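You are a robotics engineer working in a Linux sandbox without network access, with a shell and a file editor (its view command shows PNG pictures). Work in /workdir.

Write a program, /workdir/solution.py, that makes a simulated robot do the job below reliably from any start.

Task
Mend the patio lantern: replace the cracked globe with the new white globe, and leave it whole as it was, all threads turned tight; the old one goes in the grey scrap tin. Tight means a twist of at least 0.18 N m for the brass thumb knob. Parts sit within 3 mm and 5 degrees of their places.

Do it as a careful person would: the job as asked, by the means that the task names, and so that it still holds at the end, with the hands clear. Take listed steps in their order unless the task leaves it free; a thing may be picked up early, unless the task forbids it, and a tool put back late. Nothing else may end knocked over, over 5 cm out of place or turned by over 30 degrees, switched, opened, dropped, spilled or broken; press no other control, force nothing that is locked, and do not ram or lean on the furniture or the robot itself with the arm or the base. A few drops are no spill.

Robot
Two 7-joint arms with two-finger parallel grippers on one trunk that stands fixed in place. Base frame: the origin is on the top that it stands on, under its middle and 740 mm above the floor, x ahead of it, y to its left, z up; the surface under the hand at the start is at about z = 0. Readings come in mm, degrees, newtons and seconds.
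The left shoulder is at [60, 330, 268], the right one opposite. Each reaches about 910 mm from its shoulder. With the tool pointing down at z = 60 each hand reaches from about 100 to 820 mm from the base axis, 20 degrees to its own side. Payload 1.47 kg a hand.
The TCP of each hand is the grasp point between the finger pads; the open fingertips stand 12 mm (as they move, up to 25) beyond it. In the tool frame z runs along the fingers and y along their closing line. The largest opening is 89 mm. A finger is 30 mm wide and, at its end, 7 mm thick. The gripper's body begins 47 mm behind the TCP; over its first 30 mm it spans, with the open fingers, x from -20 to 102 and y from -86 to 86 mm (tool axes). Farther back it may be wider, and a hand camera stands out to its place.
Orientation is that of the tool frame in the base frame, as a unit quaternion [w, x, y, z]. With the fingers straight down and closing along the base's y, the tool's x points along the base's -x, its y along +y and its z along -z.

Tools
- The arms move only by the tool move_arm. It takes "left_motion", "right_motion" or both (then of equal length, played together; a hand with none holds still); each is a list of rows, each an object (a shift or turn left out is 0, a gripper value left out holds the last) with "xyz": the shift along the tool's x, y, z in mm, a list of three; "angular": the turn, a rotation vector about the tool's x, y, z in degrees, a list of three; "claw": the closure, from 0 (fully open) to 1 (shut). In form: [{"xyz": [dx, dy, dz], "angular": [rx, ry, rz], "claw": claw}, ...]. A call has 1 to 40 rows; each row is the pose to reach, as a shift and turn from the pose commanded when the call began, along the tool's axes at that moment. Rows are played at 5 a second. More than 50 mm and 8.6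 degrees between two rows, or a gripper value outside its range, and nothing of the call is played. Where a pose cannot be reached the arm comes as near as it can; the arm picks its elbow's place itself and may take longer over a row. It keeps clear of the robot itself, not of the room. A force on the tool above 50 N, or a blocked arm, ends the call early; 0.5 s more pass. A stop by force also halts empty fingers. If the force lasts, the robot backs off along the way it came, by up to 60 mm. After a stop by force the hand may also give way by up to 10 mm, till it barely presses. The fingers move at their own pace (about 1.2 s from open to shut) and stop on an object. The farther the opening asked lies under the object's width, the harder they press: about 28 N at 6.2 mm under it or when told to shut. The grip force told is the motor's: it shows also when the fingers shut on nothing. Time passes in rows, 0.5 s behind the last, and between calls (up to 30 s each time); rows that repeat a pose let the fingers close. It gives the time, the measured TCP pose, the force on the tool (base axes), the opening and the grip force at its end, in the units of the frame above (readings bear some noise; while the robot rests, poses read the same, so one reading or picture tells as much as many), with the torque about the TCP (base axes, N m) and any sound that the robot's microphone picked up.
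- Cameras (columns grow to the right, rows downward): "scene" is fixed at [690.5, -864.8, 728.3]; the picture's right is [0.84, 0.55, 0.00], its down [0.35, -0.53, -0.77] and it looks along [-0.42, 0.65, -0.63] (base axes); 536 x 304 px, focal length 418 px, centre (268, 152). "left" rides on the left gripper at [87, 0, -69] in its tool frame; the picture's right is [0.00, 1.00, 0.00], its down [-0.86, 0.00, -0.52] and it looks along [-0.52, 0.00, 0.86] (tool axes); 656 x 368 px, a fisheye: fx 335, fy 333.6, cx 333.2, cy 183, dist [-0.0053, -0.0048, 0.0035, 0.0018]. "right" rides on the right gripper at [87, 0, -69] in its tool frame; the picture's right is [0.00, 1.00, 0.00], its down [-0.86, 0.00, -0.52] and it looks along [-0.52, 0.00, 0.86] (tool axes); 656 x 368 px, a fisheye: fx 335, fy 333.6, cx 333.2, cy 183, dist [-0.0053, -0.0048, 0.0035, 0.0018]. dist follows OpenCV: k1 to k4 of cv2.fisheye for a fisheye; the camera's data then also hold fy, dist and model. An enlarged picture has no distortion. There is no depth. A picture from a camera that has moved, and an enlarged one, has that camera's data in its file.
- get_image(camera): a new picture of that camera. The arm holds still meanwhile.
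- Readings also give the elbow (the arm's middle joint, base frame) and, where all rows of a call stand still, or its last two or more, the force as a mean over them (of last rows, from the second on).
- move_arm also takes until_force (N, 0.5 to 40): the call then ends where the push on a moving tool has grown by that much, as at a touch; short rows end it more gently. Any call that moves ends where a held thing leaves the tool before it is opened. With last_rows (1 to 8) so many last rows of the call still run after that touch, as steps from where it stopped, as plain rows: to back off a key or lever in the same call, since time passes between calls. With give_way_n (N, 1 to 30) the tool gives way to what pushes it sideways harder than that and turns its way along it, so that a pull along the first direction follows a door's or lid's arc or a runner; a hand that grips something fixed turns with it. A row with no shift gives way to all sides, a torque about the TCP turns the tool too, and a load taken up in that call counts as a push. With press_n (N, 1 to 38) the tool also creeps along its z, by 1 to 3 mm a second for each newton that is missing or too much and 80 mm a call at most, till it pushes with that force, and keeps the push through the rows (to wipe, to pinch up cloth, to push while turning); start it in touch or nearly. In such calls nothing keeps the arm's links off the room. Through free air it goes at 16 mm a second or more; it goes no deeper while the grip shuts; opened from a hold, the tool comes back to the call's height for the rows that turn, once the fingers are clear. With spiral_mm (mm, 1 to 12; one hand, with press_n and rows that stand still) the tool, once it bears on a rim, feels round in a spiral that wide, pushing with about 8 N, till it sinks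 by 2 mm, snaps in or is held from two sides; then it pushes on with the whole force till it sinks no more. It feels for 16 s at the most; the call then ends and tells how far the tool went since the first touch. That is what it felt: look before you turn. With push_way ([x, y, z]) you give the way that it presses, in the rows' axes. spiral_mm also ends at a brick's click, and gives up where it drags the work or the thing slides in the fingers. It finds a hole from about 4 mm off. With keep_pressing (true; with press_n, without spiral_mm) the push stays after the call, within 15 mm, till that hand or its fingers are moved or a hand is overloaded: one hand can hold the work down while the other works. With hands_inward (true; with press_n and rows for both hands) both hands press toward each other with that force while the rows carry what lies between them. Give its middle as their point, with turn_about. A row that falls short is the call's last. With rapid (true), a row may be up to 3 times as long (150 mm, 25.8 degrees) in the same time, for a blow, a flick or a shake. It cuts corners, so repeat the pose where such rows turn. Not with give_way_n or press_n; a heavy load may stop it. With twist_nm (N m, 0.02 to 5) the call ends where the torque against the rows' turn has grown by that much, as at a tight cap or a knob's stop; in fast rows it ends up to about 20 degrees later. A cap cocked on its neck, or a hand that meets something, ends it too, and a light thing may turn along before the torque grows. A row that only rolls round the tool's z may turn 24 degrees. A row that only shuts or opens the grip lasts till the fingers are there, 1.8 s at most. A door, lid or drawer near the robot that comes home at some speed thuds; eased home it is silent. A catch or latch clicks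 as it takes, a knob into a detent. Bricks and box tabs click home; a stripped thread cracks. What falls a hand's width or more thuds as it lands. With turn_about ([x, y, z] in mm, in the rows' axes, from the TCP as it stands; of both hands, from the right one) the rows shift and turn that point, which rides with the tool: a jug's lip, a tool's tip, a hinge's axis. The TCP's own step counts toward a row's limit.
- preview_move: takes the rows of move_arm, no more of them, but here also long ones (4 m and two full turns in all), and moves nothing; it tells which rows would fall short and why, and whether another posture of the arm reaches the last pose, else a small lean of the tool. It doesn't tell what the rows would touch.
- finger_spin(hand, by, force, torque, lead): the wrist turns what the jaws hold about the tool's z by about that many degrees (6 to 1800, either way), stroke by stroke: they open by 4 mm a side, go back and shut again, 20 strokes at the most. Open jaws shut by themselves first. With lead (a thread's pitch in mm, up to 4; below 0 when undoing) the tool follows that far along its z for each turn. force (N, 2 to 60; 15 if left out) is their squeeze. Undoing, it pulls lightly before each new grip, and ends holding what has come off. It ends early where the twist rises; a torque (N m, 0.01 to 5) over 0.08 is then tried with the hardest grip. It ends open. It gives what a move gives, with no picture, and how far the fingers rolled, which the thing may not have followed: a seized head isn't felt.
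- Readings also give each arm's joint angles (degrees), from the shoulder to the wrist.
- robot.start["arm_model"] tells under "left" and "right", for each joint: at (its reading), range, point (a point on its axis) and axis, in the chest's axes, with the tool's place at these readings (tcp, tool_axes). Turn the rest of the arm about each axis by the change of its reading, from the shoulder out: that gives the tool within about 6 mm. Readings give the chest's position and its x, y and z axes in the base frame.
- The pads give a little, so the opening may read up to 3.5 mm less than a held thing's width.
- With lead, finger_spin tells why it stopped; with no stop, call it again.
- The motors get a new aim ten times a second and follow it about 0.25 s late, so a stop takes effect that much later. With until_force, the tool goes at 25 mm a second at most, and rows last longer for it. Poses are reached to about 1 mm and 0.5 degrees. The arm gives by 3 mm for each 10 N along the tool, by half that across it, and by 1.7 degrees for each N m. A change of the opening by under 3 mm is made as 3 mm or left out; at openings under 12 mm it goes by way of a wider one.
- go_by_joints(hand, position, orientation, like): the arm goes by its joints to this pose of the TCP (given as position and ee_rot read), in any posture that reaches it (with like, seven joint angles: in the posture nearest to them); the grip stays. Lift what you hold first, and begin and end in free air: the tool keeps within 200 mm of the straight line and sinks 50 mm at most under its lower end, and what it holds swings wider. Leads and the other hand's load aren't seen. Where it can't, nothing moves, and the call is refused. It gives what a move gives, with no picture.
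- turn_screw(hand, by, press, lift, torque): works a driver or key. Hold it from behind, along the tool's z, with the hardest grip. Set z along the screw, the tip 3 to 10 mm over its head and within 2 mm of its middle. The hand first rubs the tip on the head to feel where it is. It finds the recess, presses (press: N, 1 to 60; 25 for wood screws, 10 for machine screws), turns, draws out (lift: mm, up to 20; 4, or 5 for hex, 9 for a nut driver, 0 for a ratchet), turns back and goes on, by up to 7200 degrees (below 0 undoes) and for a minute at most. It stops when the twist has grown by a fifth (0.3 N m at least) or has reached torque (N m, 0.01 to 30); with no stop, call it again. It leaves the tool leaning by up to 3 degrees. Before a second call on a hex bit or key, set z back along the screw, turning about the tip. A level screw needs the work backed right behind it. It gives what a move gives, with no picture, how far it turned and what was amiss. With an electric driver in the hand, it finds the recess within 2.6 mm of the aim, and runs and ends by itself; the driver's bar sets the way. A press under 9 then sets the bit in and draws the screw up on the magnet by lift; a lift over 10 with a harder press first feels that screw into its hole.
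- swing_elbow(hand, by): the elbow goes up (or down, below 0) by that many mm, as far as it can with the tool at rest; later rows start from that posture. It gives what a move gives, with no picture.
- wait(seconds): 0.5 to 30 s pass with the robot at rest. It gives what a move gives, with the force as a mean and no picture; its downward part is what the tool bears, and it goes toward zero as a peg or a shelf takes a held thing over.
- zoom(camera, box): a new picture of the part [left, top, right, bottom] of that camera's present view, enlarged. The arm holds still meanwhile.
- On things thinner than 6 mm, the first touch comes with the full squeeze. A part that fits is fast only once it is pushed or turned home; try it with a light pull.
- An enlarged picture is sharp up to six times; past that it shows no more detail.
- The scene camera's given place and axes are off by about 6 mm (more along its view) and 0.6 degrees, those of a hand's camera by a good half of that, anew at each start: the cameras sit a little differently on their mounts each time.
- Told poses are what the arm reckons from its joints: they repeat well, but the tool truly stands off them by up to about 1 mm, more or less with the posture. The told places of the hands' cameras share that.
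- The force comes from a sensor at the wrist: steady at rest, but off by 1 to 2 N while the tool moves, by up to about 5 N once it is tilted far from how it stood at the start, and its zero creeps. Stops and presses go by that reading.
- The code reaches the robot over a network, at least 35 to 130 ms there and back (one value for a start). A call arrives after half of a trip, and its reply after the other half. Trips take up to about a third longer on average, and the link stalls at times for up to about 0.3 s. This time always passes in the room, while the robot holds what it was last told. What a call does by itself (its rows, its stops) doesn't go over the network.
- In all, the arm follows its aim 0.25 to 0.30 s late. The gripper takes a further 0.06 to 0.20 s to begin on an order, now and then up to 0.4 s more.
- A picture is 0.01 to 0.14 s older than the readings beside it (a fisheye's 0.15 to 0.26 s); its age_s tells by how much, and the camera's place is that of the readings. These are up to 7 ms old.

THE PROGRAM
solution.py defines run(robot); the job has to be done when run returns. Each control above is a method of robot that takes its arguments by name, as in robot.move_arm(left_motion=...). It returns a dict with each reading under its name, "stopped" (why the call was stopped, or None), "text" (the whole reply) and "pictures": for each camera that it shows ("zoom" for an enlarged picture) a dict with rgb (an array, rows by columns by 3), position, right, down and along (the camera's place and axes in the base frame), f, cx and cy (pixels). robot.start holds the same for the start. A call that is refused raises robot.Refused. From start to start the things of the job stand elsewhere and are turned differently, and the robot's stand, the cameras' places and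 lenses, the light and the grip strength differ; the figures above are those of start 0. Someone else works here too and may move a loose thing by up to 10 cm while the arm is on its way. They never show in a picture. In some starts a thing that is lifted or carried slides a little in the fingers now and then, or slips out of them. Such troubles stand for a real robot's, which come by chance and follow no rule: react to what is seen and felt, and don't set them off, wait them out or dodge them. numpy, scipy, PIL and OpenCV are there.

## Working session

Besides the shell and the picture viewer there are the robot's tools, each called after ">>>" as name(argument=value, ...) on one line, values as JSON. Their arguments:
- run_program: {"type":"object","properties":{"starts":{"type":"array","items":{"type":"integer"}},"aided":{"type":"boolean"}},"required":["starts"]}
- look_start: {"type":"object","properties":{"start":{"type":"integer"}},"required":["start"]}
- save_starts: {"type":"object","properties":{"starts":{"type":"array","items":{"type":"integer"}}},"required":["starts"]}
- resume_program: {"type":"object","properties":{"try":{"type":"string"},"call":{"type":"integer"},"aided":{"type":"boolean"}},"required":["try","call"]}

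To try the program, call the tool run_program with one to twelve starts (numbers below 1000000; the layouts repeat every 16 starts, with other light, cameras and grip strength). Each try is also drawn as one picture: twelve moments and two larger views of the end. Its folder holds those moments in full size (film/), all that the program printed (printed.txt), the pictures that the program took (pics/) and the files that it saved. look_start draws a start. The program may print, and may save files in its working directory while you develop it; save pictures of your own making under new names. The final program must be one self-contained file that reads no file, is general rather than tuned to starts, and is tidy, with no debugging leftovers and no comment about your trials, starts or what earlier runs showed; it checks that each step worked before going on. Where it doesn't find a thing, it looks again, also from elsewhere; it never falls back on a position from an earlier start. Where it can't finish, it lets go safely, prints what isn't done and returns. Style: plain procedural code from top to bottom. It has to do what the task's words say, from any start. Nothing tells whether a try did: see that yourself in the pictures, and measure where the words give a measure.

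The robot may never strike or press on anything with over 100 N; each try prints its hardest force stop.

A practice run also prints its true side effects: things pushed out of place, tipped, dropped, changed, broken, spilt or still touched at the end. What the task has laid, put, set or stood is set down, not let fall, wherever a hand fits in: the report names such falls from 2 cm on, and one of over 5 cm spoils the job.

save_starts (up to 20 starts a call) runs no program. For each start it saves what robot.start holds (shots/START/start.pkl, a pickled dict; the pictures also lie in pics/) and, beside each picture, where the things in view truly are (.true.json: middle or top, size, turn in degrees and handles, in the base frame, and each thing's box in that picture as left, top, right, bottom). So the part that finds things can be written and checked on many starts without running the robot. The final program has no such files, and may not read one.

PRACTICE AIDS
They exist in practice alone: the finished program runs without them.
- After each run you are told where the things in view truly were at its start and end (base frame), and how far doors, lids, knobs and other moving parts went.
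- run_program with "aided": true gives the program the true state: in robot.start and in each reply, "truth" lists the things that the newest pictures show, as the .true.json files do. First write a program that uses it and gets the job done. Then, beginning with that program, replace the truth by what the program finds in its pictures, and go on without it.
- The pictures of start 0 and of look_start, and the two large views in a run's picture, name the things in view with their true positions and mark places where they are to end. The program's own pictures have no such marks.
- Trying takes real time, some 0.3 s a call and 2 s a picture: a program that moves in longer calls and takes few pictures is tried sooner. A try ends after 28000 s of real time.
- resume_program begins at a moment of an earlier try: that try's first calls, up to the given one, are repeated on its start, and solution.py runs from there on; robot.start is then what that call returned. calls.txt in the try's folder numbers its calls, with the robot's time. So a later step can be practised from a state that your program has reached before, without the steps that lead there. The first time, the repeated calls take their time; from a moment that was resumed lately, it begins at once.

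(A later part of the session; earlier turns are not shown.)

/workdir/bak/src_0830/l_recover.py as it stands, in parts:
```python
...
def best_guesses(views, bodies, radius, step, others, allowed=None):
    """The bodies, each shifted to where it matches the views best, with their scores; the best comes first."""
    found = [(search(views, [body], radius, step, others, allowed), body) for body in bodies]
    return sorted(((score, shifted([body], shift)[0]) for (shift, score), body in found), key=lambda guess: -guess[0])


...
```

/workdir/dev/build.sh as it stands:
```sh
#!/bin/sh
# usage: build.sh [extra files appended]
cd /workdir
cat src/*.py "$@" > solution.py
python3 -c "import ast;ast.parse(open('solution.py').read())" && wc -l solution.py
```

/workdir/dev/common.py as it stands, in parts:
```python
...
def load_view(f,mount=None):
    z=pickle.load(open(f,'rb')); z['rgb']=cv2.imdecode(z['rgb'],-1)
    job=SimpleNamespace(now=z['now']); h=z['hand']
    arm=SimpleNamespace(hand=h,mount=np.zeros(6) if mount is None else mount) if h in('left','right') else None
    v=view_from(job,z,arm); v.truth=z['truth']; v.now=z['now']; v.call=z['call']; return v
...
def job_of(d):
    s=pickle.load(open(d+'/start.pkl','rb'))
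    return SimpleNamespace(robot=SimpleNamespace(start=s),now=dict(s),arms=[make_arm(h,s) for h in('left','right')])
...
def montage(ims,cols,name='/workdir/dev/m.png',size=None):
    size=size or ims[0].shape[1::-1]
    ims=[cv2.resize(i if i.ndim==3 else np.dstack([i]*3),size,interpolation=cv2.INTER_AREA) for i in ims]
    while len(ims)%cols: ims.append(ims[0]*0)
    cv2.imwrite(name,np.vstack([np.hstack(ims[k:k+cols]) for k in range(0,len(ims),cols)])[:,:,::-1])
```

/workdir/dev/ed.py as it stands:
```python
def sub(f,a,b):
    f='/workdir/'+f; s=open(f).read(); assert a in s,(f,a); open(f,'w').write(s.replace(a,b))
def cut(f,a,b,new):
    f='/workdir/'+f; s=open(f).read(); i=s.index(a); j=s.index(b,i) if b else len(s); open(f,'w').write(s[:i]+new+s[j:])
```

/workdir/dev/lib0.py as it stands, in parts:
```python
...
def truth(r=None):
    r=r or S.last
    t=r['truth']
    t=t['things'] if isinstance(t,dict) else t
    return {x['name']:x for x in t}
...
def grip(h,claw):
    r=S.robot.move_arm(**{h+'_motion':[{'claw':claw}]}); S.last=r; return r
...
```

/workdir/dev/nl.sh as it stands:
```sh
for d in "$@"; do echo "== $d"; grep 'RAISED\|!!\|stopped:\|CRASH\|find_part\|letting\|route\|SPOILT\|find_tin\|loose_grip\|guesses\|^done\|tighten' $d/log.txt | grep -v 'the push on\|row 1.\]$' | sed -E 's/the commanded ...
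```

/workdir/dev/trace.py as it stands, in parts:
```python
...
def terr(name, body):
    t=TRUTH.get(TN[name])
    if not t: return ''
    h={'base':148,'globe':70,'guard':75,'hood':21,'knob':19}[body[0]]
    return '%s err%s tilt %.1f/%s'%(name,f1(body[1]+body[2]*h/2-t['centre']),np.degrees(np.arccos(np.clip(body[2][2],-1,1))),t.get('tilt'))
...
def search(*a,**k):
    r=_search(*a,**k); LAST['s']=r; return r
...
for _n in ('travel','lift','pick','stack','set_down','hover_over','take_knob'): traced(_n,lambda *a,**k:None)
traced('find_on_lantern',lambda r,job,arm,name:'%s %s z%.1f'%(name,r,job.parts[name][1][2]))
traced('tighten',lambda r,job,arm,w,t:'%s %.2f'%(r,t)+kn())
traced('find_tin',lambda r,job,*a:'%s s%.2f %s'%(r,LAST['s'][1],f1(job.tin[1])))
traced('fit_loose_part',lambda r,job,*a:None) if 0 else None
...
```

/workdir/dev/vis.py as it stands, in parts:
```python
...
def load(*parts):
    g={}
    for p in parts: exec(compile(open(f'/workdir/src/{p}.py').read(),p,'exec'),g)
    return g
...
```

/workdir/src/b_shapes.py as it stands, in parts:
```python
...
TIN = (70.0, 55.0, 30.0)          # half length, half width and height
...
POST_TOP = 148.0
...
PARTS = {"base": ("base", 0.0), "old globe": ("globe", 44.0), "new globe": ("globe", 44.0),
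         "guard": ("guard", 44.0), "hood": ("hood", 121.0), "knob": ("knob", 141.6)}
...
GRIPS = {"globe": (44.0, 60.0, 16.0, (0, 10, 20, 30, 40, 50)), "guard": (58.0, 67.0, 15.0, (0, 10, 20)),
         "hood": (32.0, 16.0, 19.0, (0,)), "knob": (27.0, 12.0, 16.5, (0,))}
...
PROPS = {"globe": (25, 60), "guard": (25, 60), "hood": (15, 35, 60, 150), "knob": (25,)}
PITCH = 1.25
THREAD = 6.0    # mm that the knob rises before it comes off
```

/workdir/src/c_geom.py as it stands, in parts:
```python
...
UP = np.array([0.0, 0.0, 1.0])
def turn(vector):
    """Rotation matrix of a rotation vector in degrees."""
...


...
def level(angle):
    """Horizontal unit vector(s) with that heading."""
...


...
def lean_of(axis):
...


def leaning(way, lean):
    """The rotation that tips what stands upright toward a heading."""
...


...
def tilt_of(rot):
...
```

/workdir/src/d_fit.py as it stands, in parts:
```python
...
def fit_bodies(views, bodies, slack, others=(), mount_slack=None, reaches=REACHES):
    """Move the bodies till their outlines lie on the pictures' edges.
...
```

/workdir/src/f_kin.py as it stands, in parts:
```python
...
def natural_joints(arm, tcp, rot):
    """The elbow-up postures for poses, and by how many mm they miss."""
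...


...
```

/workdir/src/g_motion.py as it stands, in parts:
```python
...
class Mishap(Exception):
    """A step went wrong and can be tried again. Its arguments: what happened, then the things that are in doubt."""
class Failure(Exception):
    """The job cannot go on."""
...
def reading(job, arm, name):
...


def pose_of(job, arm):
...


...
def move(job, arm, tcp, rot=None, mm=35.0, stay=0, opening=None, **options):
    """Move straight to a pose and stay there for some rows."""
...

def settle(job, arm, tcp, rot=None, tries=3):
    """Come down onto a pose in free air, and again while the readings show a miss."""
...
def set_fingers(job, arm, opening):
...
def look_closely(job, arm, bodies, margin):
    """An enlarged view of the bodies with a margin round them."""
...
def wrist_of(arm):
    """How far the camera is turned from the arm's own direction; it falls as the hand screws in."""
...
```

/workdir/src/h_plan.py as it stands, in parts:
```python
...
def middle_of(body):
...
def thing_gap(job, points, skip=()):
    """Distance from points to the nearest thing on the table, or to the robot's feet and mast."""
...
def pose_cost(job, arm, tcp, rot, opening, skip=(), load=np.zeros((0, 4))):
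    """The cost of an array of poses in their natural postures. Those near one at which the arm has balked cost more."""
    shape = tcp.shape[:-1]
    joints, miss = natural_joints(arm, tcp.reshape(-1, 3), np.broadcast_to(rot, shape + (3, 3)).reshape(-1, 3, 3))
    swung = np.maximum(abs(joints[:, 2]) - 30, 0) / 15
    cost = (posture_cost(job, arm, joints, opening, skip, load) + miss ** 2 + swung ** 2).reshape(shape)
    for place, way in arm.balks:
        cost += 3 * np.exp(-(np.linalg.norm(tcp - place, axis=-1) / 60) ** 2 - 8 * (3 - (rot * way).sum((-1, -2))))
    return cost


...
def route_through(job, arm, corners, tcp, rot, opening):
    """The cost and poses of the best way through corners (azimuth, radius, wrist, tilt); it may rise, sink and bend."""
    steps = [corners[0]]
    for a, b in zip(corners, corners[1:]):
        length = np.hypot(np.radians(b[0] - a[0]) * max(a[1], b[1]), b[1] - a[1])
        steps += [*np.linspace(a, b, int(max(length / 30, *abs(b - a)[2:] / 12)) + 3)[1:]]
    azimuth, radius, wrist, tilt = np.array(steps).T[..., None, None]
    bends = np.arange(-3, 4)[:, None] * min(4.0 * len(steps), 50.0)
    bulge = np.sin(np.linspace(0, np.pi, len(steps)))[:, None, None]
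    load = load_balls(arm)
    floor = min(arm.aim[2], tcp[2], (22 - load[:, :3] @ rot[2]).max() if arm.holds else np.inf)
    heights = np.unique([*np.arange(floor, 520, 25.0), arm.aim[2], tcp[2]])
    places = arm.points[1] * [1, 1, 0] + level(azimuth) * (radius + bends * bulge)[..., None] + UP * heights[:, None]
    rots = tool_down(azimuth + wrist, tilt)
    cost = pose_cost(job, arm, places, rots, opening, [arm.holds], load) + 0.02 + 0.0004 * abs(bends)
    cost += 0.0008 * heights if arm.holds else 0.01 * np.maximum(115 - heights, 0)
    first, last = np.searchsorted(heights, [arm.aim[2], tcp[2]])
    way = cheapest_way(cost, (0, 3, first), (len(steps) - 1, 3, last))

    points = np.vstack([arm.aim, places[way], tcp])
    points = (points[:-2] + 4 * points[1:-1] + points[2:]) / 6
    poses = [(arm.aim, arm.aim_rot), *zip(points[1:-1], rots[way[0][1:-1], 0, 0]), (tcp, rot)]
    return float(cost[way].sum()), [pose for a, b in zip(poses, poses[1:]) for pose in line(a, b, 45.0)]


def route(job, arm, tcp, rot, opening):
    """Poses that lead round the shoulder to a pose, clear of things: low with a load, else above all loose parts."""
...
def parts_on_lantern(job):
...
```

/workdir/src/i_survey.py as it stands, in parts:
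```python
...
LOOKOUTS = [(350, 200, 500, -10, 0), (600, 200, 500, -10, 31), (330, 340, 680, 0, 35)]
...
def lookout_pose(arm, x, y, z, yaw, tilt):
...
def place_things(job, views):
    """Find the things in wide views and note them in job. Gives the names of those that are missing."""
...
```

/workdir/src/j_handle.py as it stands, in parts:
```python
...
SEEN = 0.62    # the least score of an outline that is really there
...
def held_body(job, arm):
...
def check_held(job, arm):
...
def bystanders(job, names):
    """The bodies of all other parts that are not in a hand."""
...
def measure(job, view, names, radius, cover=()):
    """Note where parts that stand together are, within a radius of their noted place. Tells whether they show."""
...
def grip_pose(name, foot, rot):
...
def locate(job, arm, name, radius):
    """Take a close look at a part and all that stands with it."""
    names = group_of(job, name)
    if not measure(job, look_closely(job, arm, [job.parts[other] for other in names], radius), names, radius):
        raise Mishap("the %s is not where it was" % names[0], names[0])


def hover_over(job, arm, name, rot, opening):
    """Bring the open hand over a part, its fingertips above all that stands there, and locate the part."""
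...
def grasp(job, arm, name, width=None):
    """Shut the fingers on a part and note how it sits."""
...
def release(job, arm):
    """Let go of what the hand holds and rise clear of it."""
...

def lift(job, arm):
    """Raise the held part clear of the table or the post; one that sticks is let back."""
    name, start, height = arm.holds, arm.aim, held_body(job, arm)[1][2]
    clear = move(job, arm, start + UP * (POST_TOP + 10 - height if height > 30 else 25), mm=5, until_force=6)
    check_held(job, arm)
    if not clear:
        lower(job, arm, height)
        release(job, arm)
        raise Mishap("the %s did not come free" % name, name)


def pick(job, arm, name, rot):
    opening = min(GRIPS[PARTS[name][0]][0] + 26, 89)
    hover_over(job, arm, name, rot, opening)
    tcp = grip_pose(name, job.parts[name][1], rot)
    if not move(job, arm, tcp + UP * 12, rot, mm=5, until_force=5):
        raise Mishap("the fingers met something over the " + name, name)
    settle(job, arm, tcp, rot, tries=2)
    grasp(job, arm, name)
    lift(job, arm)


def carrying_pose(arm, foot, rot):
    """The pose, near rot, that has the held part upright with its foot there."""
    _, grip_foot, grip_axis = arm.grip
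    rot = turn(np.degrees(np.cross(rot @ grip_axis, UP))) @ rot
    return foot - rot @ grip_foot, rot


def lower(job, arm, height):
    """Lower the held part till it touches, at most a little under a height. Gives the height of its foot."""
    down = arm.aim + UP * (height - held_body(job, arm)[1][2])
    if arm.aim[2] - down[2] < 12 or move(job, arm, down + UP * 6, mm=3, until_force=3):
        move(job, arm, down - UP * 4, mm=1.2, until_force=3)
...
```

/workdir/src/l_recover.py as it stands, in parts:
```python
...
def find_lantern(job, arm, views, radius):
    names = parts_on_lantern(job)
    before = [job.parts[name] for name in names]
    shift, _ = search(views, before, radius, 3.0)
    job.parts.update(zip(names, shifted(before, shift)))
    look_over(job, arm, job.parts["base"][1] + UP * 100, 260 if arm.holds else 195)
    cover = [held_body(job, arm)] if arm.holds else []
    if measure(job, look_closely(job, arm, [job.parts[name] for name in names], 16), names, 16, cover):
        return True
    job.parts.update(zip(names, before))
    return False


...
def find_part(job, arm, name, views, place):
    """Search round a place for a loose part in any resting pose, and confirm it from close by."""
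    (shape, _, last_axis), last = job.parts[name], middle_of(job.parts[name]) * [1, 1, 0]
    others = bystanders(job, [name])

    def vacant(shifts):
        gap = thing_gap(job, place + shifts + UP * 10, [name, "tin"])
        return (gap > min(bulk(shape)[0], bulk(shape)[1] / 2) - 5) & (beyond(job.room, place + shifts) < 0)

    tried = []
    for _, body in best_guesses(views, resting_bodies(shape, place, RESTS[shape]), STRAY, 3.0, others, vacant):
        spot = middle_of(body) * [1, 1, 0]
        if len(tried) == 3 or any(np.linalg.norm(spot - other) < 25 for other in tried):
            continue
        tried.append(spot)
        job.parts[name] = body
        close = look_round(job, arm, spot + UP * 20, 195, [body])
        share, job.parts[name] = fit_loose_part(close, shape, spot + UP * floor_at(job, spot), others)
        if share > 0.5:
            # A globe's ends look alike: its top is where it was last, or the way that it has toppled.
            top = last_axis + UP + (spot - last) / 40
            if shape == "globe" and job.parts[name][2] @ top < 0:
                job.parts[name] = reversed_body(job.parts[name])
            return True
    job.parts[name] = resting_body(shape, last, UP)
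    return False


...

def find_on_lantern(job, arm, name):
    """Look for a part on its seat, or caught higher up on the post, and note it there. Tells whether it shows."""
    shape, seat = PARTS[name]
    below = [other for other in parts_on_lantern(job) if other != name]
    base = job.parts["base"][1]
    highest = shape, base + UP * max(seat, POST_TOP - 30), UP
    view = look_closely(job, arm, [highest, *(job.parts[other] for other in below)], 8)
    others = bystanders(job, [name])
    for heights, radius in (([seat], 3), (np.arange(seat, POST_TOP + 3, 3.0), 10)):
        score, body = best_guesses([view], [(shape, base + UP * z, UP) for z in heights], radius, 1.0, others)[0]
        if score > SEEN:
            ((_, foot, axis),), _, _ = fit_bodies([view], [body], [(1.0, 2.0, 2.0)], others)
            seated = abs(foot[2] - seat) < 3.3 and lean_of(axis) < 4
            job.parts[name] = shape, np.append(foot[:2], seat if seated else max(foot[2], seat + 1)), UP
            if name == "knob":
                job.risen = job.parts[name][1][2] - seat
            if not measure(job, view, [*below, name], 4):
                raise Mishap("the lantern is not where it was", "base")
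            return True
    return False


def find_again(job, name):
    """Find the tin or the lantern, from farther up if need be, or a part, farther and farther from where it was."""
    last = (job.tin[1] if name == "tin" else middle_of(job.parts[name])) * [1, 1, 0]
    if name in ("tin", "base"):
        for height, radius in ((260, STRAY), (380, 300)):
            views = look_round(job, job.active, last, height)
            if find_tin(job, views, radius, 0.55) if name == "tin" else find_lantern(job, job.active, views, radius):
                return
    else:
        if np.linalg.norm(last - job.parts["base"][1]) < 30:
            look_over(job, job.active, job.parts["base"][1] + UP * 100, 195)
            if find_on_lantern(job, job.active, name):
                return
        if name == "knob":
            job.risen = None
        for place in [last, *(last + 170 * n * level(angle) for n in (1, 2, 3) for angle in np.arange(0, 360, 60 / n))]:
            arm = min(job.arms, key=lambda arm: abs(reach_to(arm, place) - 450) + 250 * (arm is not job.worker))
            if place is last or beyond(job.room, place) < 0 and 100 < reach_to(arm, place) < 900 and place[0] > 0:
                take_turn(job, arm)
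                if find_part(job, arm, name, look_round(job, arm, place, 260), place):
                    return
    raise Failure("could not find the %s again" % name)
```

```bash
cd /workdir && grep -n '^#4[5-8][0-9]' runs/030_start7/log.txt | cut -c1-200 | head -14; cat > dev/k2.py <<'E'
exec(open('dev/common.py').read())
d='runs/030_start7'; job=job_of(d); V=[load_view(f) for f in sorted(glob.glob(d+'/v*.pkl'))[:6]]; place_things(job,V)
c=pickle.load(open(d+'/calls.pkl','rb'))
for x in c[:466]: job.now.update(x['r'])
for a in job.arms: a.aim,a.aim_rot=pose_of(job,a); print(a.hand,a.aim,tilt_of(a.aim_rot),wrist_of(a),a.aim_rot[2,1],reading(job,a,'joint angles'))
for x in c[455:470]: print(x['call'],[k for k in x['args'] if 'motion' in k],x['r']['left_position'],x['r']['right_position'],x['r']['stopped'])
BLOCKED=1e9
for a in job.arms:
    P=route(job,a,*lookout_pose(a,*LOOKOUTS[-1]),89.); T,R=map(np.array,zip((a.aim,a.aim_rot),*P)); print(a.hand,pose_cost(job,a,T,R,89.),T[::3])
E
python3 dev/k2.py
```

```text
180:#451 t888 go_by_joints off [0.3 -0.1 -0.3] like [0.3] drift 72
181:#452 t889 go_by_joints off [-0.3 -0.3 0.4] like [0.6] drift 12
182:#460 t905 find_part True sh0.50 [-0.0 -1.0 0.0] knob err[319.1 -68.6 7.4] tilt 89.7/0
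183:#460 t905 find_again knob DONE
184:#460 t905 loose_grip knob left cost 25.9 [779.8 38.4 33.4] tilt 5 roll -0.26
185:#460 t905 loose_grip knob right cost 26.0 [780.4 27.5 36.4] tilt -35 roll -0.26
186:#462 t916 take_loose RAISED Mishap('the fingers met something beside the knob', 'knob')
188:#464 t920 route RAISED Mishap('there is no clear way for the arm')
190:#466 t922 route RAISED Mishap('there is no clear way for the arm')
192:#468 t924 route RAISED Mishap('there is no clear way for the arm')
194:#470 t927 route RAISED Mishap('there is no clear way for the arm')
196:#472 t929 route RAISED Mishap('there is no clear way for the arm')
198:#474 t931 route RAISED Mishap('there is no clear way for the arm')
200:#476 t934 route RAISED Mishap('there is no clear way for the arm')
left [772.3  38.3 114.8] 5.469355445614544 -68.3921226632802 -0.25873689154014107 [ 11.7  62.3  24.2  48.  -25.2  57.6 -60. ]
right [ 329.8 -340.1  680.5] 34.803906708518824 2.093448423814351 0.0038178287399664454 [ -1.6 -33.5  -0.7  78.    0.7 100.8  -2. ]Traceback (most recent call last):
  File "/workdir/dev/k2.py", line 6, in <module>
    for x in c[455:470]: print(x['call'],[k for k in x['args'] if 'motion' in k],x['r']['left_position'],x['r']['right_position'],x['r']['stopped'])
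                                                                                 ~~~~~~^^^^^^^^^^^^^^^^^
KeyError: 'left_position'
```

```bash
cd /workdir && sed -i '/^for x in c\[455:470\]/d' dev/k2.py && cat >> dev/k2.py <<'E'
a=job.arms[0]; print(job.tin, job.leaflet)
P=route(job,a,*lookout_pose(a,*LOOKOUTS[-1]),89.); T,R=map(np.array,zip((a.aim,a.aim_rot),*P)); J,miss=natural_joints(a,T,R); print(miss); print(J[:8])
E
python3 dev/k2.py
```

```text
left [772.3  38.3 114.8] 5.469355445614544 -68.3921226632802 -0.25873689154014107 [ 11.7  62.3  24.2  48.  -25.2  57.6 -60. ]
right [ 329.8 -340.1  680.5] 34.803906708518824 2.093448423814351 0.0038178287399664454 [ -1.6 -33.5  -0.7  78.    0.7 100.8  -2. ]
left [ 0.6  1.7 29.6  0.9  0.1  0.   0.   0.   0.   0.   0.   0.   0.   0.   0.   0.   0.   0.   0.   0.   0.   0.   0.   0.   0.   0.   0. ] [[772.3  38.3 114.8]
 [731.1  78.3 129.4]
 [699.4 126.8 189.8]
 [644.8 182.5 264.8]
 [582.6 231.5 339.8]
 [516.8 272.3 414.8]
 [448.3 304.8 489.8]
 [417.1 316.4 576.3]
 [377.7 328.7 680. ]]
right [0. 0. 0.] [[ 329.8 -340.1  680.5]]
('tin', array([798.8, -20.7,   0. ]), array([1., 0., 0.])) (array([ 473.8, -314.6,    0. ]), 201.0)
[0.  0.  5.1 0.  0.  0.  0.  0.  0.  0.  0.  0.  0.  0.  0.  0.  0.  0.  0.  0.  0.  0.  0.  0.  0.  0.  0. ]
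[[ 22.4  59.9  -0.   49.1  -0.4  55.1 -68.8]
 [ 20.8  64.2   0.2  38.7   3.   67.8 -68.9]
 [ 18.7  68.8   1.7  28.4   4.8  79.8 -67.8]
 [ 18.4  57.8   0.1  46.5   7.1  72.7 -67.7]
 [ 17.7  49.5  -0.1  59.6   8.2  67.5 -67.3]
 [ 16.5  42.   -0.5  68.6   9.8  65.1 -65.4]
 [ 15.1  37.9  -0.7  71.7  10.9  65.  -63. ]
 [ 13.9  31.1  -1.   78.9  12.2  63.5 -60.8]]
```

```bash
cd /workdir && python3 - <<'E'
exec(open('/workdir/dev/ed.py').read())
cut('src/l_recover.py','def find_on_lantern','def find_again','''def find_on_lantern(job, arm, name):
    """Look for a part on its seat, or caught crooked or higher up on the post, and note it. Tells whether it shows."""
    shape, seat = PARTS[name]
    below = [other for other in parts_on_lantern(job) if other != name]
    base = job.parts["base"][1]
    highest = shape, base + UP * max(seat, POST_TOP - 30), UP
    view = look_closely(job, arm, [highest, *(job.parts[other] for other in below)], 8)

    def guess(heights, axes, radius, handicap):
        bodies = [(shape, base + UP * z, axis) for z in heights for axis in axes]
        guesses = best_guesses([view], bodies, radius, 1.0, bystanders(job, [name]))
        return [(score - handicap, body) for score, body in guesses]

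    crooked = [leaning(way, lean)[:, 2] for lean in SKEWS.get(shape, ()) for way in range(0, 360, 30)]
    guesses = guess([seat], [UP], 3, 0.0) + guess([seat + 3], crooked, 6, 0.1)
    for step, axes in ((3, [UP]), (6, crooked)):
        if max(score for score, _ in guesses) < SEEN:
            guesses += guess(np.arange(seat, POST_TOP + 3, step), axes, 10, 0.0 if len(axes) == 1 else 0.1)
    score, body = max(guesses, key=lambda found: found[0])
    if score < SEEN:
        return False
    ((_, foot, axis),), _, _ = fit_bodies([view], [body], [(1.0, 2.0, 2.0)], bystanders(job, [name]))
    straight = lean_of(axis) < 4
    height = seat if straight and abs(foot[2] - seat) < 3.3 else max(foot[2], seat + 1)
    job.parts[name] = shape, np.append(foot[:2], height), UP if straight else axis
    if name == "knob":
        job.risen = height - seat
    if not measure(job, view, [*below, name], 4):
        raise Mishap("the lantern is not where it was", "base")
    return True


''')
sub('src/b_shapes.py','PITCH = 1.25','''SKEWS = {"globe": (4, 8, 12), "guard": (4, 8, 12)}    # and those at which it can catch on the lantern
PITCH = 1.25''')
sub('src/l_recover.py','''    if measure(job, look_closely(job, arm, [job.parts[name] for name in names], 16), names, 16, cover):
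        return True''','''    view = look_closely(job, arm, [job.parts[name] for name in names], 16)
    if measure(job, view, names, 16, cover) or measure(job, view, ["base"], 16, cover):
        return True''')
sub('src/l_recover.py','''        if share > 0.5:
''','''        if share > 0.57 and thing_gap(job, middle_of(job.parts[name]), [name, "tin"]) > 0:
''')
sub('src/j_handle.py','''% names[0], names[0])''','''% names[0], names[0], name)''')
cut('src/j_handle.py','def lift(job, arm)','def carrying_pose','''def lift(job, arm):
    """Raise the held part clear of the table or the post; one that sticks is let back.

    One that sits crooked on the lantern is first set straight, which also seats a globe inside the guard.
    """
    name, height = arm.holds, held_body(job, arm)[1][2]
    top = POST_TOP + 10 if height > 30 else height + 25
    if lean_of(job.parts[name][2]) > 4:
        over = job.parts["base"][1] + UP * (height + 2)
        move(job, arm, *carrying_pose(arm, over, arm.aim_rot), mm=1.5, stay=2, until_force=8)
    clear = move(job, arm, arm.aim + UP * (top - held_body(job, arm)[1][2]), mm=5, until_force=6)
    check_held(job, arm)
    if not clear:
        lower(job, arm, height)
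        release(job, arm)
        raise Mishap("the %s did not come free" % name, name)


def pick(job, arm, name, rot):
    opening = min(GRIPS[PARTS[name][0]][0] + 26, 89)
    hover_over(job, arm, name, rot, opening)
    _, foot, axis = job.parts[name]
    skew = turn(np.degrees(np.cross(UP, axis)))
    tcp, rot = foot + skew @ grip_pose(name, np.zeros(3), rot), skew @ rot
    move(job, arm, np.append(tcp[:2], arm.aim[2]), rot)
    if not move(job, arm, tcp + UP * 12, mm=5, until_force=5):
        raise Mishap("the fingers met something over the " + name, name)
    settle(job, arm, tcp, rot, tries=2)
    grasp(job, arm, name)
    lift(job, arm)


''')
sub('src/h_plan.py','''    floor = min(arm.aim[2], tcp[2], (22 - load[:, :3] @ rot[2]).max() if arm.holds else np.inf)''','''    clearance = TIN[2] + 10 if arm.holds == "old globe" else 22
    floor = min(arm.aim[2], tcp[2], (clearance - load[:, :3] @ rot[2]).max() if arm.holds else np.inf)''')
sub('src/h_plan.py','+ miss ** 2 +','+ (miss / 2) ** 2 +')
E
python3 dev/p1.py | sed 's/ [0-9.]*s$//' | diff /tmp/p1_after.txt - | cut -c1-260
cat > dev/k3.py <<'E'
# on the logged views of seated parts: the seat's score against the best crooked one
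exec(open('dev/common.py').read())
import re
TN={'base':'lantern base','new globe':'new white globe','old globe':'cracked globe','guard':'wire guard','hood':'lantern hood','knob':'brass thumb knob'}
R={}
for d in sys.argv[1:]:
    L=open(d+'/log.txt').read().split('\n'); l=[x for x in L if ' calibrate ' in x and 'RAISED' not in x]
    if not l: continue
    m=[np.array(x.split(),float) for x in re.findall(r'\[([^]]*)\]',l[0])]; mount=np.r_[m[0],np.radians(m[1])]
    want={int(x.split()[0][1:]):re.search('find_on_lantern (.*) True',x).group(1) for x in L if re.search('find_on_lantern (new globe|guard) True',x)}
    for f in sorted(glob.glob(d+'/v*zoom.pkl')):
        z=pickle.load(open(f,'rb'))
        if z['call'] not in want: continue
        name=want[z['call']]; v=load_view(f,mount); base=np.r_[v.truth['lantern base']['centre'][:2],0.]; sh,seat=PARTS[name]
        others=[('base',base,UP)]+[('globe',base+UP*44,UP)]*(name=='guard')
        a=best_guesses([v],[(sh,base+UP*seat,UP)],3,1.,others)[0][0]
        b=best_guesses([v],[(sh,base+UP*(seat+3),leaning(w,l)[:,2]) for l in (4,8,12) for w in range(0,360,30)],6,1.,others)[0][0]
        R.setdefault(name,[]).append((a,b-a))
for n,r in R.items(): r=np.array(r); print(n,len(r),'seat',np.sort(r[:,0]).round(2)[:6].tolist(),'crooked-seat',np.sort(r[:,1]).round(2)[-6:].tolist())
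E
python3 dev/k3.py runs/025_* runs/026_* runs/027_*
```

```text
1,3c1,3
<  0 r [(45,90,19121),(-135,135,0)] |k d132 r 0.2 t0 w[0,-45] |h d123 r 0.7 t0 w[0,120] |g d231 r 0.0 t0 w[0,0] |old r 0.0 t0 w[0,0] or l 0.0 t0 w[0] |new r 0.0 t0 w[0,0] or r 0.0 t0 w[0]
<  1 r [(-15,0,8482),(-135,135,0)] |k d121 r 0.3 t0 w[0,75] |h d155 r 0.0 t0 w[0,15] |g d219 r 0.0 t0 w[0,0] |old r 0.0 t0 w[0,0] or r 0.0 t0 w[0] |new r 2.2 t40 w[0,-30] or l 0.6 t30 w[0]
<  2 l [(-135,135,0),(-75,75,1282)] |k d129 l 0.1 t0 w[0,-45] |h d135 l 0.1 t0 w[0,45] |g d200 l 0.0 t0 w[0,0] |old l 1.9 t30 w[-45,0] or r 0.6 t30 w[0] |new l 0.0 t0 w[0,0] or r 0.0 t0 w[0]
---
>  0 r [(15,105,4781),(-135,135,0)] |k d132 r 0.2 t0 w[0,-45] |h d123 r 0.7 t0 w[0,120] |g d231 r 0.0 t0 w[0,0] |old r 0.0 t0 w[0,0] or l 0.0 t0 w[0] |new r 0.0 t0 w[0,0] or r 0.0 t0 w[0]
>  1 r [(-45,30,2121),(-135,135,0)] |k d121 r 0.3 t0 w[0,75] |h d155 r 0.0 t0 w[0,15] |g d219 r 0.0 t0 w[0,0] |old r 0.0 t0 w[0,0] or r 0.0 t0 w[0] |new r 2.2 t40 w[0,-30] or l 0.6 t30 w[0]
>  2 l [(-135,135,0),(-135,135,327)] |k d129 l 0.1 t0 w[0,-45] |h d135 l 0.1 t0 w[0,45] |g d200 l 0.0 t0 w[0,0] |old l 1.9 t30 w[-45,0] or r 0.6 t30 w[0] |new l 0.0 t0 w[0,0] or r 0.0 t0 w[0]
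10,11c10,11
<  9 r [(-135,-135,8800),(-135,135,0)] |k d120 r 0.1 t0 w[0,30] |h d147 r 0.0 t0 w[0,0] |g d175 r 0.0 t0 w[0,0] |old r 0.0 t0 w[0,0] or l 0.0 t0 w[0] |new r 0.1 t10 w[0,0] or r 0.1 t10 w[0]
< 10 r [(-135,-135,13932),(-135,135,0)] |k d133 r 0.0 t0 w[0,30] |h d152 r 0.0 t0 w[0,0] |g d216 r 0.0 t0 w[0,0] |old r 0.0 t0 w[0,0] or l 0.0 t0 w[0] |new r 0.5 t20 w[0,0] or l 0.0 t0 w[0]
---
>  9 r [(-135,-120,2201),(-135,135,0)] |k d120 r 0.1 t0 w[0,30] |h d147 r 0.0 t0 w[0,0] |g d175 r 0.0 t0 w[0,0] |old r 0.0 t0 w[0,0] or l 0.0 t0 w[0] |new r 0.1 t10 w[0,0] or r 0.1 t10 w[0]
> 10 r [(-135,-105,3484),(-135,135,0)] |k d133 r 0.0 t0 w[0,30] |h d152 r 0.0 t0 w[0,0] |g d216 r 0.0 t0 w[0,0] |old r 0.0 t0 w[0,0] or l 0.0 t0 w[0] |new r 0.5 t20 w[0,0] or l 0.0 t0 w[0]
15,16c15,16
< 14 l [(-135,135,0),(-135,-90,521)] |k d127 l 0.0 t0 w[0,0] |h d151 l 0.0 t0 w[0,0] |g d146 l 0.0 t0 w[0,-30] |old l 1.9 t30 w[-30,0] or r 0.6 t30 w[0] |new l 0.0 t0 w[0,0] or l 0.0 t0 w[0]
< 15 r [(120,135,16597),(-135,135,6)] |k d143 r 10.5 t0 w[15,-75] |h d245 r 15.1 t0 w[30,0] |g d236 r 0.3 t10 w[0,0] |old r 0.2 t10 w[0,0] or l 0.0 t0 w[0] |new r 0.2 t10 w[0,0] or r 0.0 t0 w[0]
---
> 14 l [(-135,135,0),(-135,0,136)] |k d127 l 0.0 t0 w[0,0] |h d151 l 0.0 t0 w[0,0] |g d146 l 0.0 t0 w[0,-30] |old l 1.9 t30 w[-30,0] or r 0.6 t30 w[0] |new l 0.0 t0 w[0,0] or l 0.0 t0 w[0]
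> 15 r [(90,135,4150),(-135,135,5)] |k d143 r 8.2 t0 w[0,-75] |h d245 r 8.2 t0 w[15,0] |g d236 r 0.3 t10 w[0,0] |old r 0.2 t10 w[0,0] or l 0.0 t0 w[0] |new r 0.2 t10 w[0,0] or r 0.0 t0 w[0]
new globe 42 seat [0.93, 0.93, 0.93, 0.94, 0.94, 0.94] crooked-seat [-0.09, -0.09, -0.03, -0.02, -0.02, -0.01]
guard 32 seat [0.91, 0.91, 0.91, 0.92, 0.92, 0.92] crooked-seat [-0.08, -0.08, -0.08, -0.08, -0.07, -0.07]
```

```bash
cd /workdir && python3 - <<'E'
exec(open('/workdir/dev/ed.py').read())
cut('src/l_recover.py','''
    def guess(heights''','''    straight = lean_of''','''    others = bystanders(job, [name])
    crooked = [leaning(way, lean)[:, 2] for lean in SKEWS.get(shape, ()) for way in range(0, 360, 30)]
    raised = np.arange(seat, POST_TOP + 3, 3.0)
    best, body = best_guesses([view], [(shape, base + UP * seat, UP)], 3, 1.0, others)[0]
    for heights, axes, radius in (([seat + 3], crooked, 6), (raised, [UP], 10), (raised[::2], crooked, 10)):
        if best < 0.8 and axes:
            bodies = [(shape, base + UP * z, axis) for z in heights for axis in axes]
            score, guess = best_guesses([view], bodies, radius, 1.0, others)[0]
            if score > best + 0.05:
                best, body = score, guess
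    if best < SEEN + 0.08:
        return False
    ((_, foot, axis),), _, _ = fit_bodies([view], [body], [(1.0, 2.0, 2.0)], others)
''')
E
cat > dev/k4.py <<'E'
# seat scores of hood and knob when seated, and the best scores when the part is really elsewhere
exec(open('dev/common.py').read())
import re
R={}
for d in sys.argv[1:]:
    L=open(d+'/log.txt').read().split('\n'); l=[x for x in L if ' calibrate ' in x and 'RAISED' not in x]
    if not l: continue
    m=[np.array(x.split(),float) for x in re.findall(r'\[([^]]*)\]',l[0])]; mount=np.r_[m[0],np.radians(m[1])]
    want={int(x.split()[0][1:]):re.search('find_on_lantern (.*) (True|False)',x).groups() for x in L if re.search('find_on_lantern (.*) (True|False)',x)}
    for f in sorted(glob.glob(d+'/v*zoom.pkl')):
        z=pickle.load(open(f,'rb'))
        if z['call'] not in want: continue
        name,res=want[z['call']]; v=load_view(f,mount); base=np.r_[v.truth['lantern base']['centre'][:2],0.]; sh,seat=PARTS[name]
        order=['base','globe','guard','hood','knob']; others=[(s,base+UP*z,UP) for s,z in zip(order,(0,44,44,121))][:order.index(sh)]
        if res=='True': R.setdefault(name,[]).append(best_guesses([v],[(sh,base+UP*seat,UP)],3,1.,others)[0][0])
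        else: print(d,name,'absent: best',best_guesses([v],[(sh,base+UP*z,UP) for z in np.arange(seat,151,3.)],10,1.,others)[0][0])
for n,r in R.items(): print(n,len(r),np.sort(r).round(2)[:6].tolist())
E
python3 dev/k4.py runs/025_* runs/026_* runs/027_*
```

```text
new globe 42 [0.93, 0.93, 0.93, 0.94, 0.94, 0.94]
guard 32 [0.91, 0.91, 0.91, 0.92, 0.92, 0.92]
hood 31 [0.85, 0.86, 0.86, 0.87, 0.87, 0.88]
knob 31 [0.94, 0.95, 0.95, 0.95, 0.96, 0.96]
```

```bash
cd /workdir && sed -i 's/    if best < SEEN + 0.08:/    if best < 0.7:/' src/l_recover.py && cat > dev/x_slip.py <<'E'

# ---- dev: let parts fall over the lantern
DROPS = {}
def let_fall(job, arm, key, count):
    DROPS[key] = DROPS.get(key, 0) + 1
    if DROPS[key] > count: return
    rng = np.random.default_rng(job.robot.k + int(abs(job.robot.start['left_position'][0]) * 10))
    off, tilt = rng.uniform(1, 6), rng.uniform(0, 7)
    _, foot, _ = held_body(job, arm); rot = turn(level(rng.uniform(0, 360)) * tilt) @ arm.aim_rot
    move(job, arm, np.append(job.parts['base'][1][:2], 156) + level(rng.uniform(0, 360)) * off - rot @ arm.grip[1], rot, stay=1)
    print('SPOILT', *key, 'off %.1f tilt %.1f' % (off, tilt))
    set_fingers(job, arm, min(arm.width + 14, 89)); move(job, arm, arm.aim + UP * 15); set_fingers(job, arm, 0); check_held(job, arm)
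_lift = lift
def lift(job, arm):
    high = held_body(job, arm)[1][2] > 30
    _lift(job, arm)
    if high and DROPS.get((arm.holds, 'on'), 0) == 0: let_fall(job, arm, (arm.holds, 'off'), {'guard': 3, 'old globe': 2}.get(arm.holds, 1))
_line_up = line_up
def line_up(job, arm, rot, height, radius):
    if radius == 16: let_fall(job, arm, (arm.holds, 'on'), 1)
    _line_up(job, arm, rot, height, radius)
_find_part = find_part
def find_part(job, *a):
    r = _find_part(job, *a); DROPS['miss'] = 0 if r else DROPS.get('miss', 0) + 1
    if DROPS['miss'] > 4: raise Failure('dev: search cut short')
    return r
E
python3 - <<'E'
exec(open('/workdir/dev/ed.py').read())
sub('dev/trace.py',"'%s %s z%.1f'%(name,r,job.parts[name][1][2]))","'%s %s z%.1f '%(name,r,job.parts[name][1][2])+terr(name,job.parts[name]))")
sub('dev/nl.sh',"find_tin","find_on_lantern")
E
dev/build.sh dev/trace.py dev/x_slip.py dev/wrap.py
```

```text
1973 solution.py
```

>>> run_program(starts=[0,7,4,3,9,14], aided=true)

```text
start 0: the program ran to its end; ended at 948 s after 323 calls; force stops 0; side effects: none; picture: runs/031_start0/film.png
truly, at the start (base frame, mm): lantern base middle [411.0, -463.0, 74.0], turned -177.0 degrees; new white globe middle [497.0, -229.0, 35.0], turned -18.0 degrees; wire guard middle [411.0, -463.0, 82.0], turned -177.0 degrees; lantern hood middle [411.0, -463.0, 131.0], turned -177.0 degrees; brass thumb knob middle [411.0, -463.0, 151.0], turned -177.0 degrees; cracked globe middle [411.0, -463.0, 79.0], turned -177.0 degrees; lantern scrap top [226.0, 14.0, 4.0], turned -45.0 degrees; lantern leaflet middle [583.0, -19.0, 133.0], turned -31.0 degrees; grey scrap tin middle [226.0, 14.0, 15.0], turned -45.0 degrees
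truly, at the end (base frame, mm): lantern base middle [408.0, -464.0, 74.0], turned -177.0 degrees; new white globe middle [497.0, -229.0, 35.0], turned -18.0 degrees; wire guard middle [408.0, -463.0, 82.0], turned -174.0 degrees; lantern hood middle [370.0, -227.0, 11.0], turned -108.0 degrees; brass thumb knob middle [369.0, -346.0, 10.0], turned 17.0 degrees; cracked globe middle [407.0, -464.0, 79.0], turned -175.0 degrees; lantern scrap top [226.0, 14.0, 4.0], turned -45.0 degrees

start 7: the program ran to its end; ended at 1012 s after 328 calls; force stops 0; side effects: none; picture: runs/031_start7/film.png
truly, at the start (base frame, mm): lantern base middle [437.0, 253.0, 74.0], turned 43.0 degrees; new white globe middle [337.0, 26.0, 35.0], turned 20.0 degrees; wire guard middle [437.0, 253.0, 82.0], turned 43.0 degrees; lantern hood middle [437.0, 253.0, 131.0], turned 43.0 degrees; brass thumb knob middle [437.0, 253.0, 151.0], turned 43.0 degrees; cracked globe middle [437.0, 253.0, 79.0], turned 43.0 degrees; lantern scrap top [800.0, -20.0, 4.0], turned 180.0 degrees; lantern leaflet middle [472.0, -314.0, 133.0], turned -161.0 degrees
truly, at the end (base frame, mm): lantern base middle [438.0, 252.0, 74.0], turned 47.0 degrees; new white globe middle [337.0, 26.0, 35.0], turned 20.0 degrees; wire guard middle [472.0, 263.0, 135.0], turned 32.0 degrees; lantern hood middle [712.0, 232.0, 11.0], turned -155.0 degrees; brass thumb knob middle [464.0, 108.0, 10.0], turned -163.0 degrees; cracked globe middle [442.0, 252.0, 82.0], turned 50.0 degrees; lantern scrap top [800.0, -20.0, 4.0], turned 180.0 degrees

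start 4: the program ran to its end; ended at 917 s after 320 calls; force stops 0; side effects: none; picture: runs/031_start4/film.png
truly, at the start (base frame, mm): lantern base middle [555.0, -119.0, 74.0], turned -107.0 degrees; new white globe middle [662.0, -231.0, 35.0], turned 7.0 degrees; wire guard middle [555.0, -119.0, 82.0], turned -107.0 degrees; lantern hood middle [555.0, -119.0, 131.0], turned -107.0 degrees; brass thumb knob middle [555.0, -119.0, 151.0], turned -107.0 degrees; cracked globe middle [555.0, -119.0, 79.0], turned -107.0 degrees; lantern scrap top [200.0, 20.0, 4.0], turned 0.0 degrees; lantern leaflet middle [360.0, 325.0, 133.0], turned 12.0 degrees
truly, at the end (base frame, mm): lantern base middle [553.0, -121.0, 74.0], turned -107.0 degrees; new white globe middle [662.0, -231.0, 35.0], turned 7.0 degrees; wire guard middle [524.0, -135.0, 137.0], turned -105.0 degrees; lantern hood middle [489.0, -252.0, 11.0], turned -92.0 degrees; brass thumb knob middle [465.0, -35.0, 10.0], turned 49.0 degrees; cracked globe middle [548.0, -124.0, 82.0], turned -111.0 degrees; lantern scrap top [200.0, 20.0, 4.0], turned 0.0 degrees

start 3: the program ran to its end; ended at 973 s after 363 calls; force stops 0; side effects: none; picture: runs/031_start3/film.png
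truly, at the start (base frame, mm): lantern base middle [172.0, -136.0, 74.0], turned -130.0 degrees; new white globe middle [408.0, -148.0, 35.0], turned -77.0 degrees; wire guard middle [172.0, -136.0, 82.0], turned -130.0 degrees; lantern hood middle [172.0, -136.0, 131.0], turned -130.0 degrees; brass thumb knob middle [172.0, -136.0, 151.0], turned -130.0 degrees; cracked globe middle [172.0, -136.0, 79.0], turned -130.0 degrees; lantern scrap top [370.0, 250.0, 4.0], turned -90.0 degrees; lantern leaflet middle [591.0, -60.0, 133.0], turned -94.0 degrees
truly, at the end (base frame, mm): lantern base middle [170.0, -135.0, 74.0], turned -132.0 degrees; new white globe middle [408.0, -148.0, 35.0], turned -77.0 degrees; wire guard middle [170.0, -136.0, 82.0], turned -149.0 degrees; lantern hood middle [152.0, 12.0, 11.0], turned 97.0 degrees; brass thumb knob middle [249.0, -36.0, 10.0], turned 46.0 degrees; cracked globe middle [170.0, -136.0, 79.0], turned -144.0 degrees; lantern scrap top [370.0, 250.0, 4.0], turned -90.0 degrees

start 9: the program ran to its end; ended at 502 s after 232 calls; force stops 0; side effects: none; picture: runs/031_start9/film.png
truly, at the start (base frame, mm): lantern base middle [568.0, -305.0, 74.0], turned -63.0 degrees; new white globe middle [726.0, -52.0, 35.0], turned 1.0 degrees; wire guard middle [568.0, -305.0, 82.0], turned -63.0 degrees; lantern hood middle [568.0, -305.0, 131.0], turned -63.0 degrees; brass thumb knob middle [568.0, -305.0, 151.0], turned -63.0 degrees; cracked globe middle [568.0, -305.0, 79.0], turned -63.0 degrees; lantern scrap top [300.0, 20.0, 4.0], turned 0.0 degrees; grey scrap tin middle [300.0, 20.0, 15.0], turned 0.0 degrees
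truly, at the end (base frame, mm): lantern base middle [566.0, -307.0, 74.0], turned -66.0 degrees; new white globe middle [726.0, -52.0, 35.0], turned 1.0 degrees; wire guard middle [566.0, -307.0, 82.0], turned -66.0 degrees; lantern hood middle [557.0, -307.0, 152.0], turned -39.0 degrees; brass thumb knob middle [633.0, -203.0, 10.0], turned 94.0 degrees; cracked globe middle [566.0, -307.0, 79.0], turned -66.0 degrees; lantern scrap top [300.0, 20.0, 4.0], turned 0.0 degrees

start 14: the program ran to its end; ended at 493 s after 235 calls; force stops 0; side effects: none; picture: runs/031_start14/film.png
truly, at the start (base frame, mm): lantern base middle [536.0, 217.0, 74.0], turned 82.0 degrees; new white globe middle [402.0, -103.0, 35.0], turned -41.0 degrees; wire guard middle [536.0, 217.0, 82.0], turned 82.0 degrees; lantern hood middle [536.0, 217.0, 131.0], turned 82.0 degrees; brass thumb knob middle [536.0, 217.0, 151.0], turned 82.0 degrees; cracked globe middle [536.0, 217.0, 79.0], turned 82.0 degrees; lantern scrap top [800.0, -20.0, 4.0], turned 180.0 degrees; lantern leaflet middle [680.0, -275.0, 133.0], turned -171.0 degrees
truly, at the end (base frame, mm): lantern base middle [534.0, 214.0, 74.0], turned 84.0 degrees; new white globe middle [402.0, -103.0, 35.0], turned -41.0 degrees; wire guard middle [534.0, 214.0, 82.0], turned 84.0 degrees; lantern hood middle [531.0, 218.0, 152.0], turned 90.0 degrees; brass thumb knob middle [391.0, 229.0, 10.0], turned -145.0 degrees; cracked globe middle [534.0, 214.0, 79.0], turned 84.0 degrees; lantern scrap top [800.0, -20.0, 4.0], turned 180.0 degrees
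```

```bash
cd /workdir && W=150 sh dev/nl.sh runs/031_* | grep -v 'guesses\|find_part False'; python3 - <<'E'
exec(open('dev/common.py').read())
import re
ims=[]
for d in sorted(glob.glob('runs/031_*')):
    L=[int(x.split()[0][1:]) for x in open(d+'/log.txt') if 'find_on_lantern' in x and 'False' in x]
    for f in sorted(glob.glob(d+'/v*zoom.pkl')):
        z=pickle.load(open(f,'rb'))
        if z['call'] in L[-1:]:
            im=cv2.imdecode(z['rgb'],-1); cv2.putText(im,d[-7:]+' %d'%z['call'],(5,40),0,1.2,(255,255,0),2); ims.append(im)
montage(ims,3,size=(480,480))
E
```

```text
== runs/031_start0
SPOILT hood off off 1 tilt 5.7
#138 pick RAISED Mishap('the hood slipped out', 'hood')
#142 find_on_lantern hood True z121 hood err[-0 -0 0] tilt 0.0/0
SPOILT guard off off 3 tilt 1.9
#169 pick RAISED Mishap('the guard slipped out', 'guard')
#173 find_on_lantern guard True z44 guard err[0 -0 -0] tilt 0.0/0
SPOILT guard off off 3 tilt 2.8
#184 pick RAISED Mishap('the guard slipped out', 'guard')
#188 find_on_lantern guard False z170 guard err[27 -6 70] tilt 2.9/38
#320 find_again RAISED Failure('dev: search cut short')
stopped: dev: search cut short. Not done: take off the guard; put the cracked globe in the tin; put on the new globe; put on the guard; put on the hoo
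== runs/031_start14
SPOILT hood off off 2 tilt 6.1
#148 pick RAISED Mishap('the hood slipped out', 'hood')
#154 find_on_lantern hood False z170 hood err[1 0 29] tilt 6.0/30
#232 find_again RAISED Failure('dev: search cut short')
stopped: dev: search cut short. Not done: take off the hood; take off the guard; put the cracked globe in the tin; put on the new globe; put on the gu
== runs/031_start3
SPOILT hood off off 4 tilt 4.4
#150 pick RAISED Mishap('the hood slipped out', 'hood')
#154 find_on_lantern hood False z170 hood err[84 -58 170] tilt 4.0/0
#166 find_part True sh1.01 [0 -0 1] hood err[0 -0 -0] tilt 0.1/0
#166 loose_grip hood left cost 13 [87 -82 34] tilt 0 roll 0.00
#166 loose_grip hood right cost 227 [87 -82 34] tilt 0 roll -0.00
#166 route to[87 -82 55] n34 cost 9 at 33 ends 0 9.5
SPOILT guard off off 1 tilt 4.4
   !! 190 321 ['heard: thud']
#192 pick RAISED Mishap('the guard slipped out', 'guard')
#196 find_on_lantern guard True z44 guard err[0 -0 -0] tilt 0.0/0
SPOILT guard off off 5 tilt 0.6
#207 pick RAISED Mishap('the guard slipped out', 'guard')
#211 find_on_lantern guard False z171 guard err[-17 22 71] tilt 0.8/38
#315 route RAISED Mishap('there is no clear way for the arm')
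#321 route RAISED Mishap('there is no clear way for the arm')
#327 route RAISED Mishap('there is no clear way for the arm')
#333 route RAISED Mishap('there is no clear way for the arm')
#339 route RAISED Mishap('there is no clear way for the arm')
#345 route RAISED Mishap('there is no clear way for the arm')
#351 route RAISED Mishap('there is no clear way for the arm')
#358 route RAISED Mishap('there is no clear way for the arm')
stopped: there is no clear way for the arm. Not done: take off the guard; put the cracked globe in the tin; put on the new globe; put on the guard; pu
== runs/031_start4
SPOILT hood off off 1 tilt 6.2
#157 pick RAISED Mishap('the hood slipped out', 'hood')
#161 find_on_lantern hood True z121 hood err[-1 0 0] tilt 0.0/0
SPOILT guard off off 5 tilt 3.5
#189 pick RAISED Mishap('the guard slipped out', 'guard')
#193 find_on_lantern guard False z171 guard err[9 -0 70] tilt 3.5/27
#317 find_again RAISED Failure('dev: search cut short')
stopped: dev: search cut short. Not done: take off the guard; put the cracked globe in the tin; put on the new globe; put on the guard; put on the hoo
== runs/031_start7
SPOILT hood off off 5 tilt 4.5
#152 pick RAISED Mishap('the hood slipped out', 'hood')
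#156 find_on_lantern hood False z171 hood err[-269 17 171] tilt 4.8/0
#188 find_part True sh0.77 [0 -0 1] hood err[1 -0 -0] tilt 0.0/0
SPOILT guard off off 4 tilt 6.0
#200 pick RAISED Mishap('the guard slipped out', 'guard')
#204 find_on_lantern guard False z170 guard err[-27 -6 71] tilt 5.5/43
#325 find_again RAISED Failure('dev: search cut short')
stopped: dev: search cut short. Not done: take off the guard; put the cracked globe in the tin; put on the new globe; put on the guard; put on the hoo
== runs/031_start9
SPOILT hood off off 3 tilt 6.1
#145 pick RAISED Mishap('the hood slipped out', 'hood')
#149 find_on_lantern hood False z171 hood err[6 0 29] tilt 6.1/44
#229 find_again RAISED Failure('dev: search cut short')
stopped: dev: search cut short. Not done: take off the hood; take off the guard; put the cracked globe in the tin; put on the new globe; put on the gu
```

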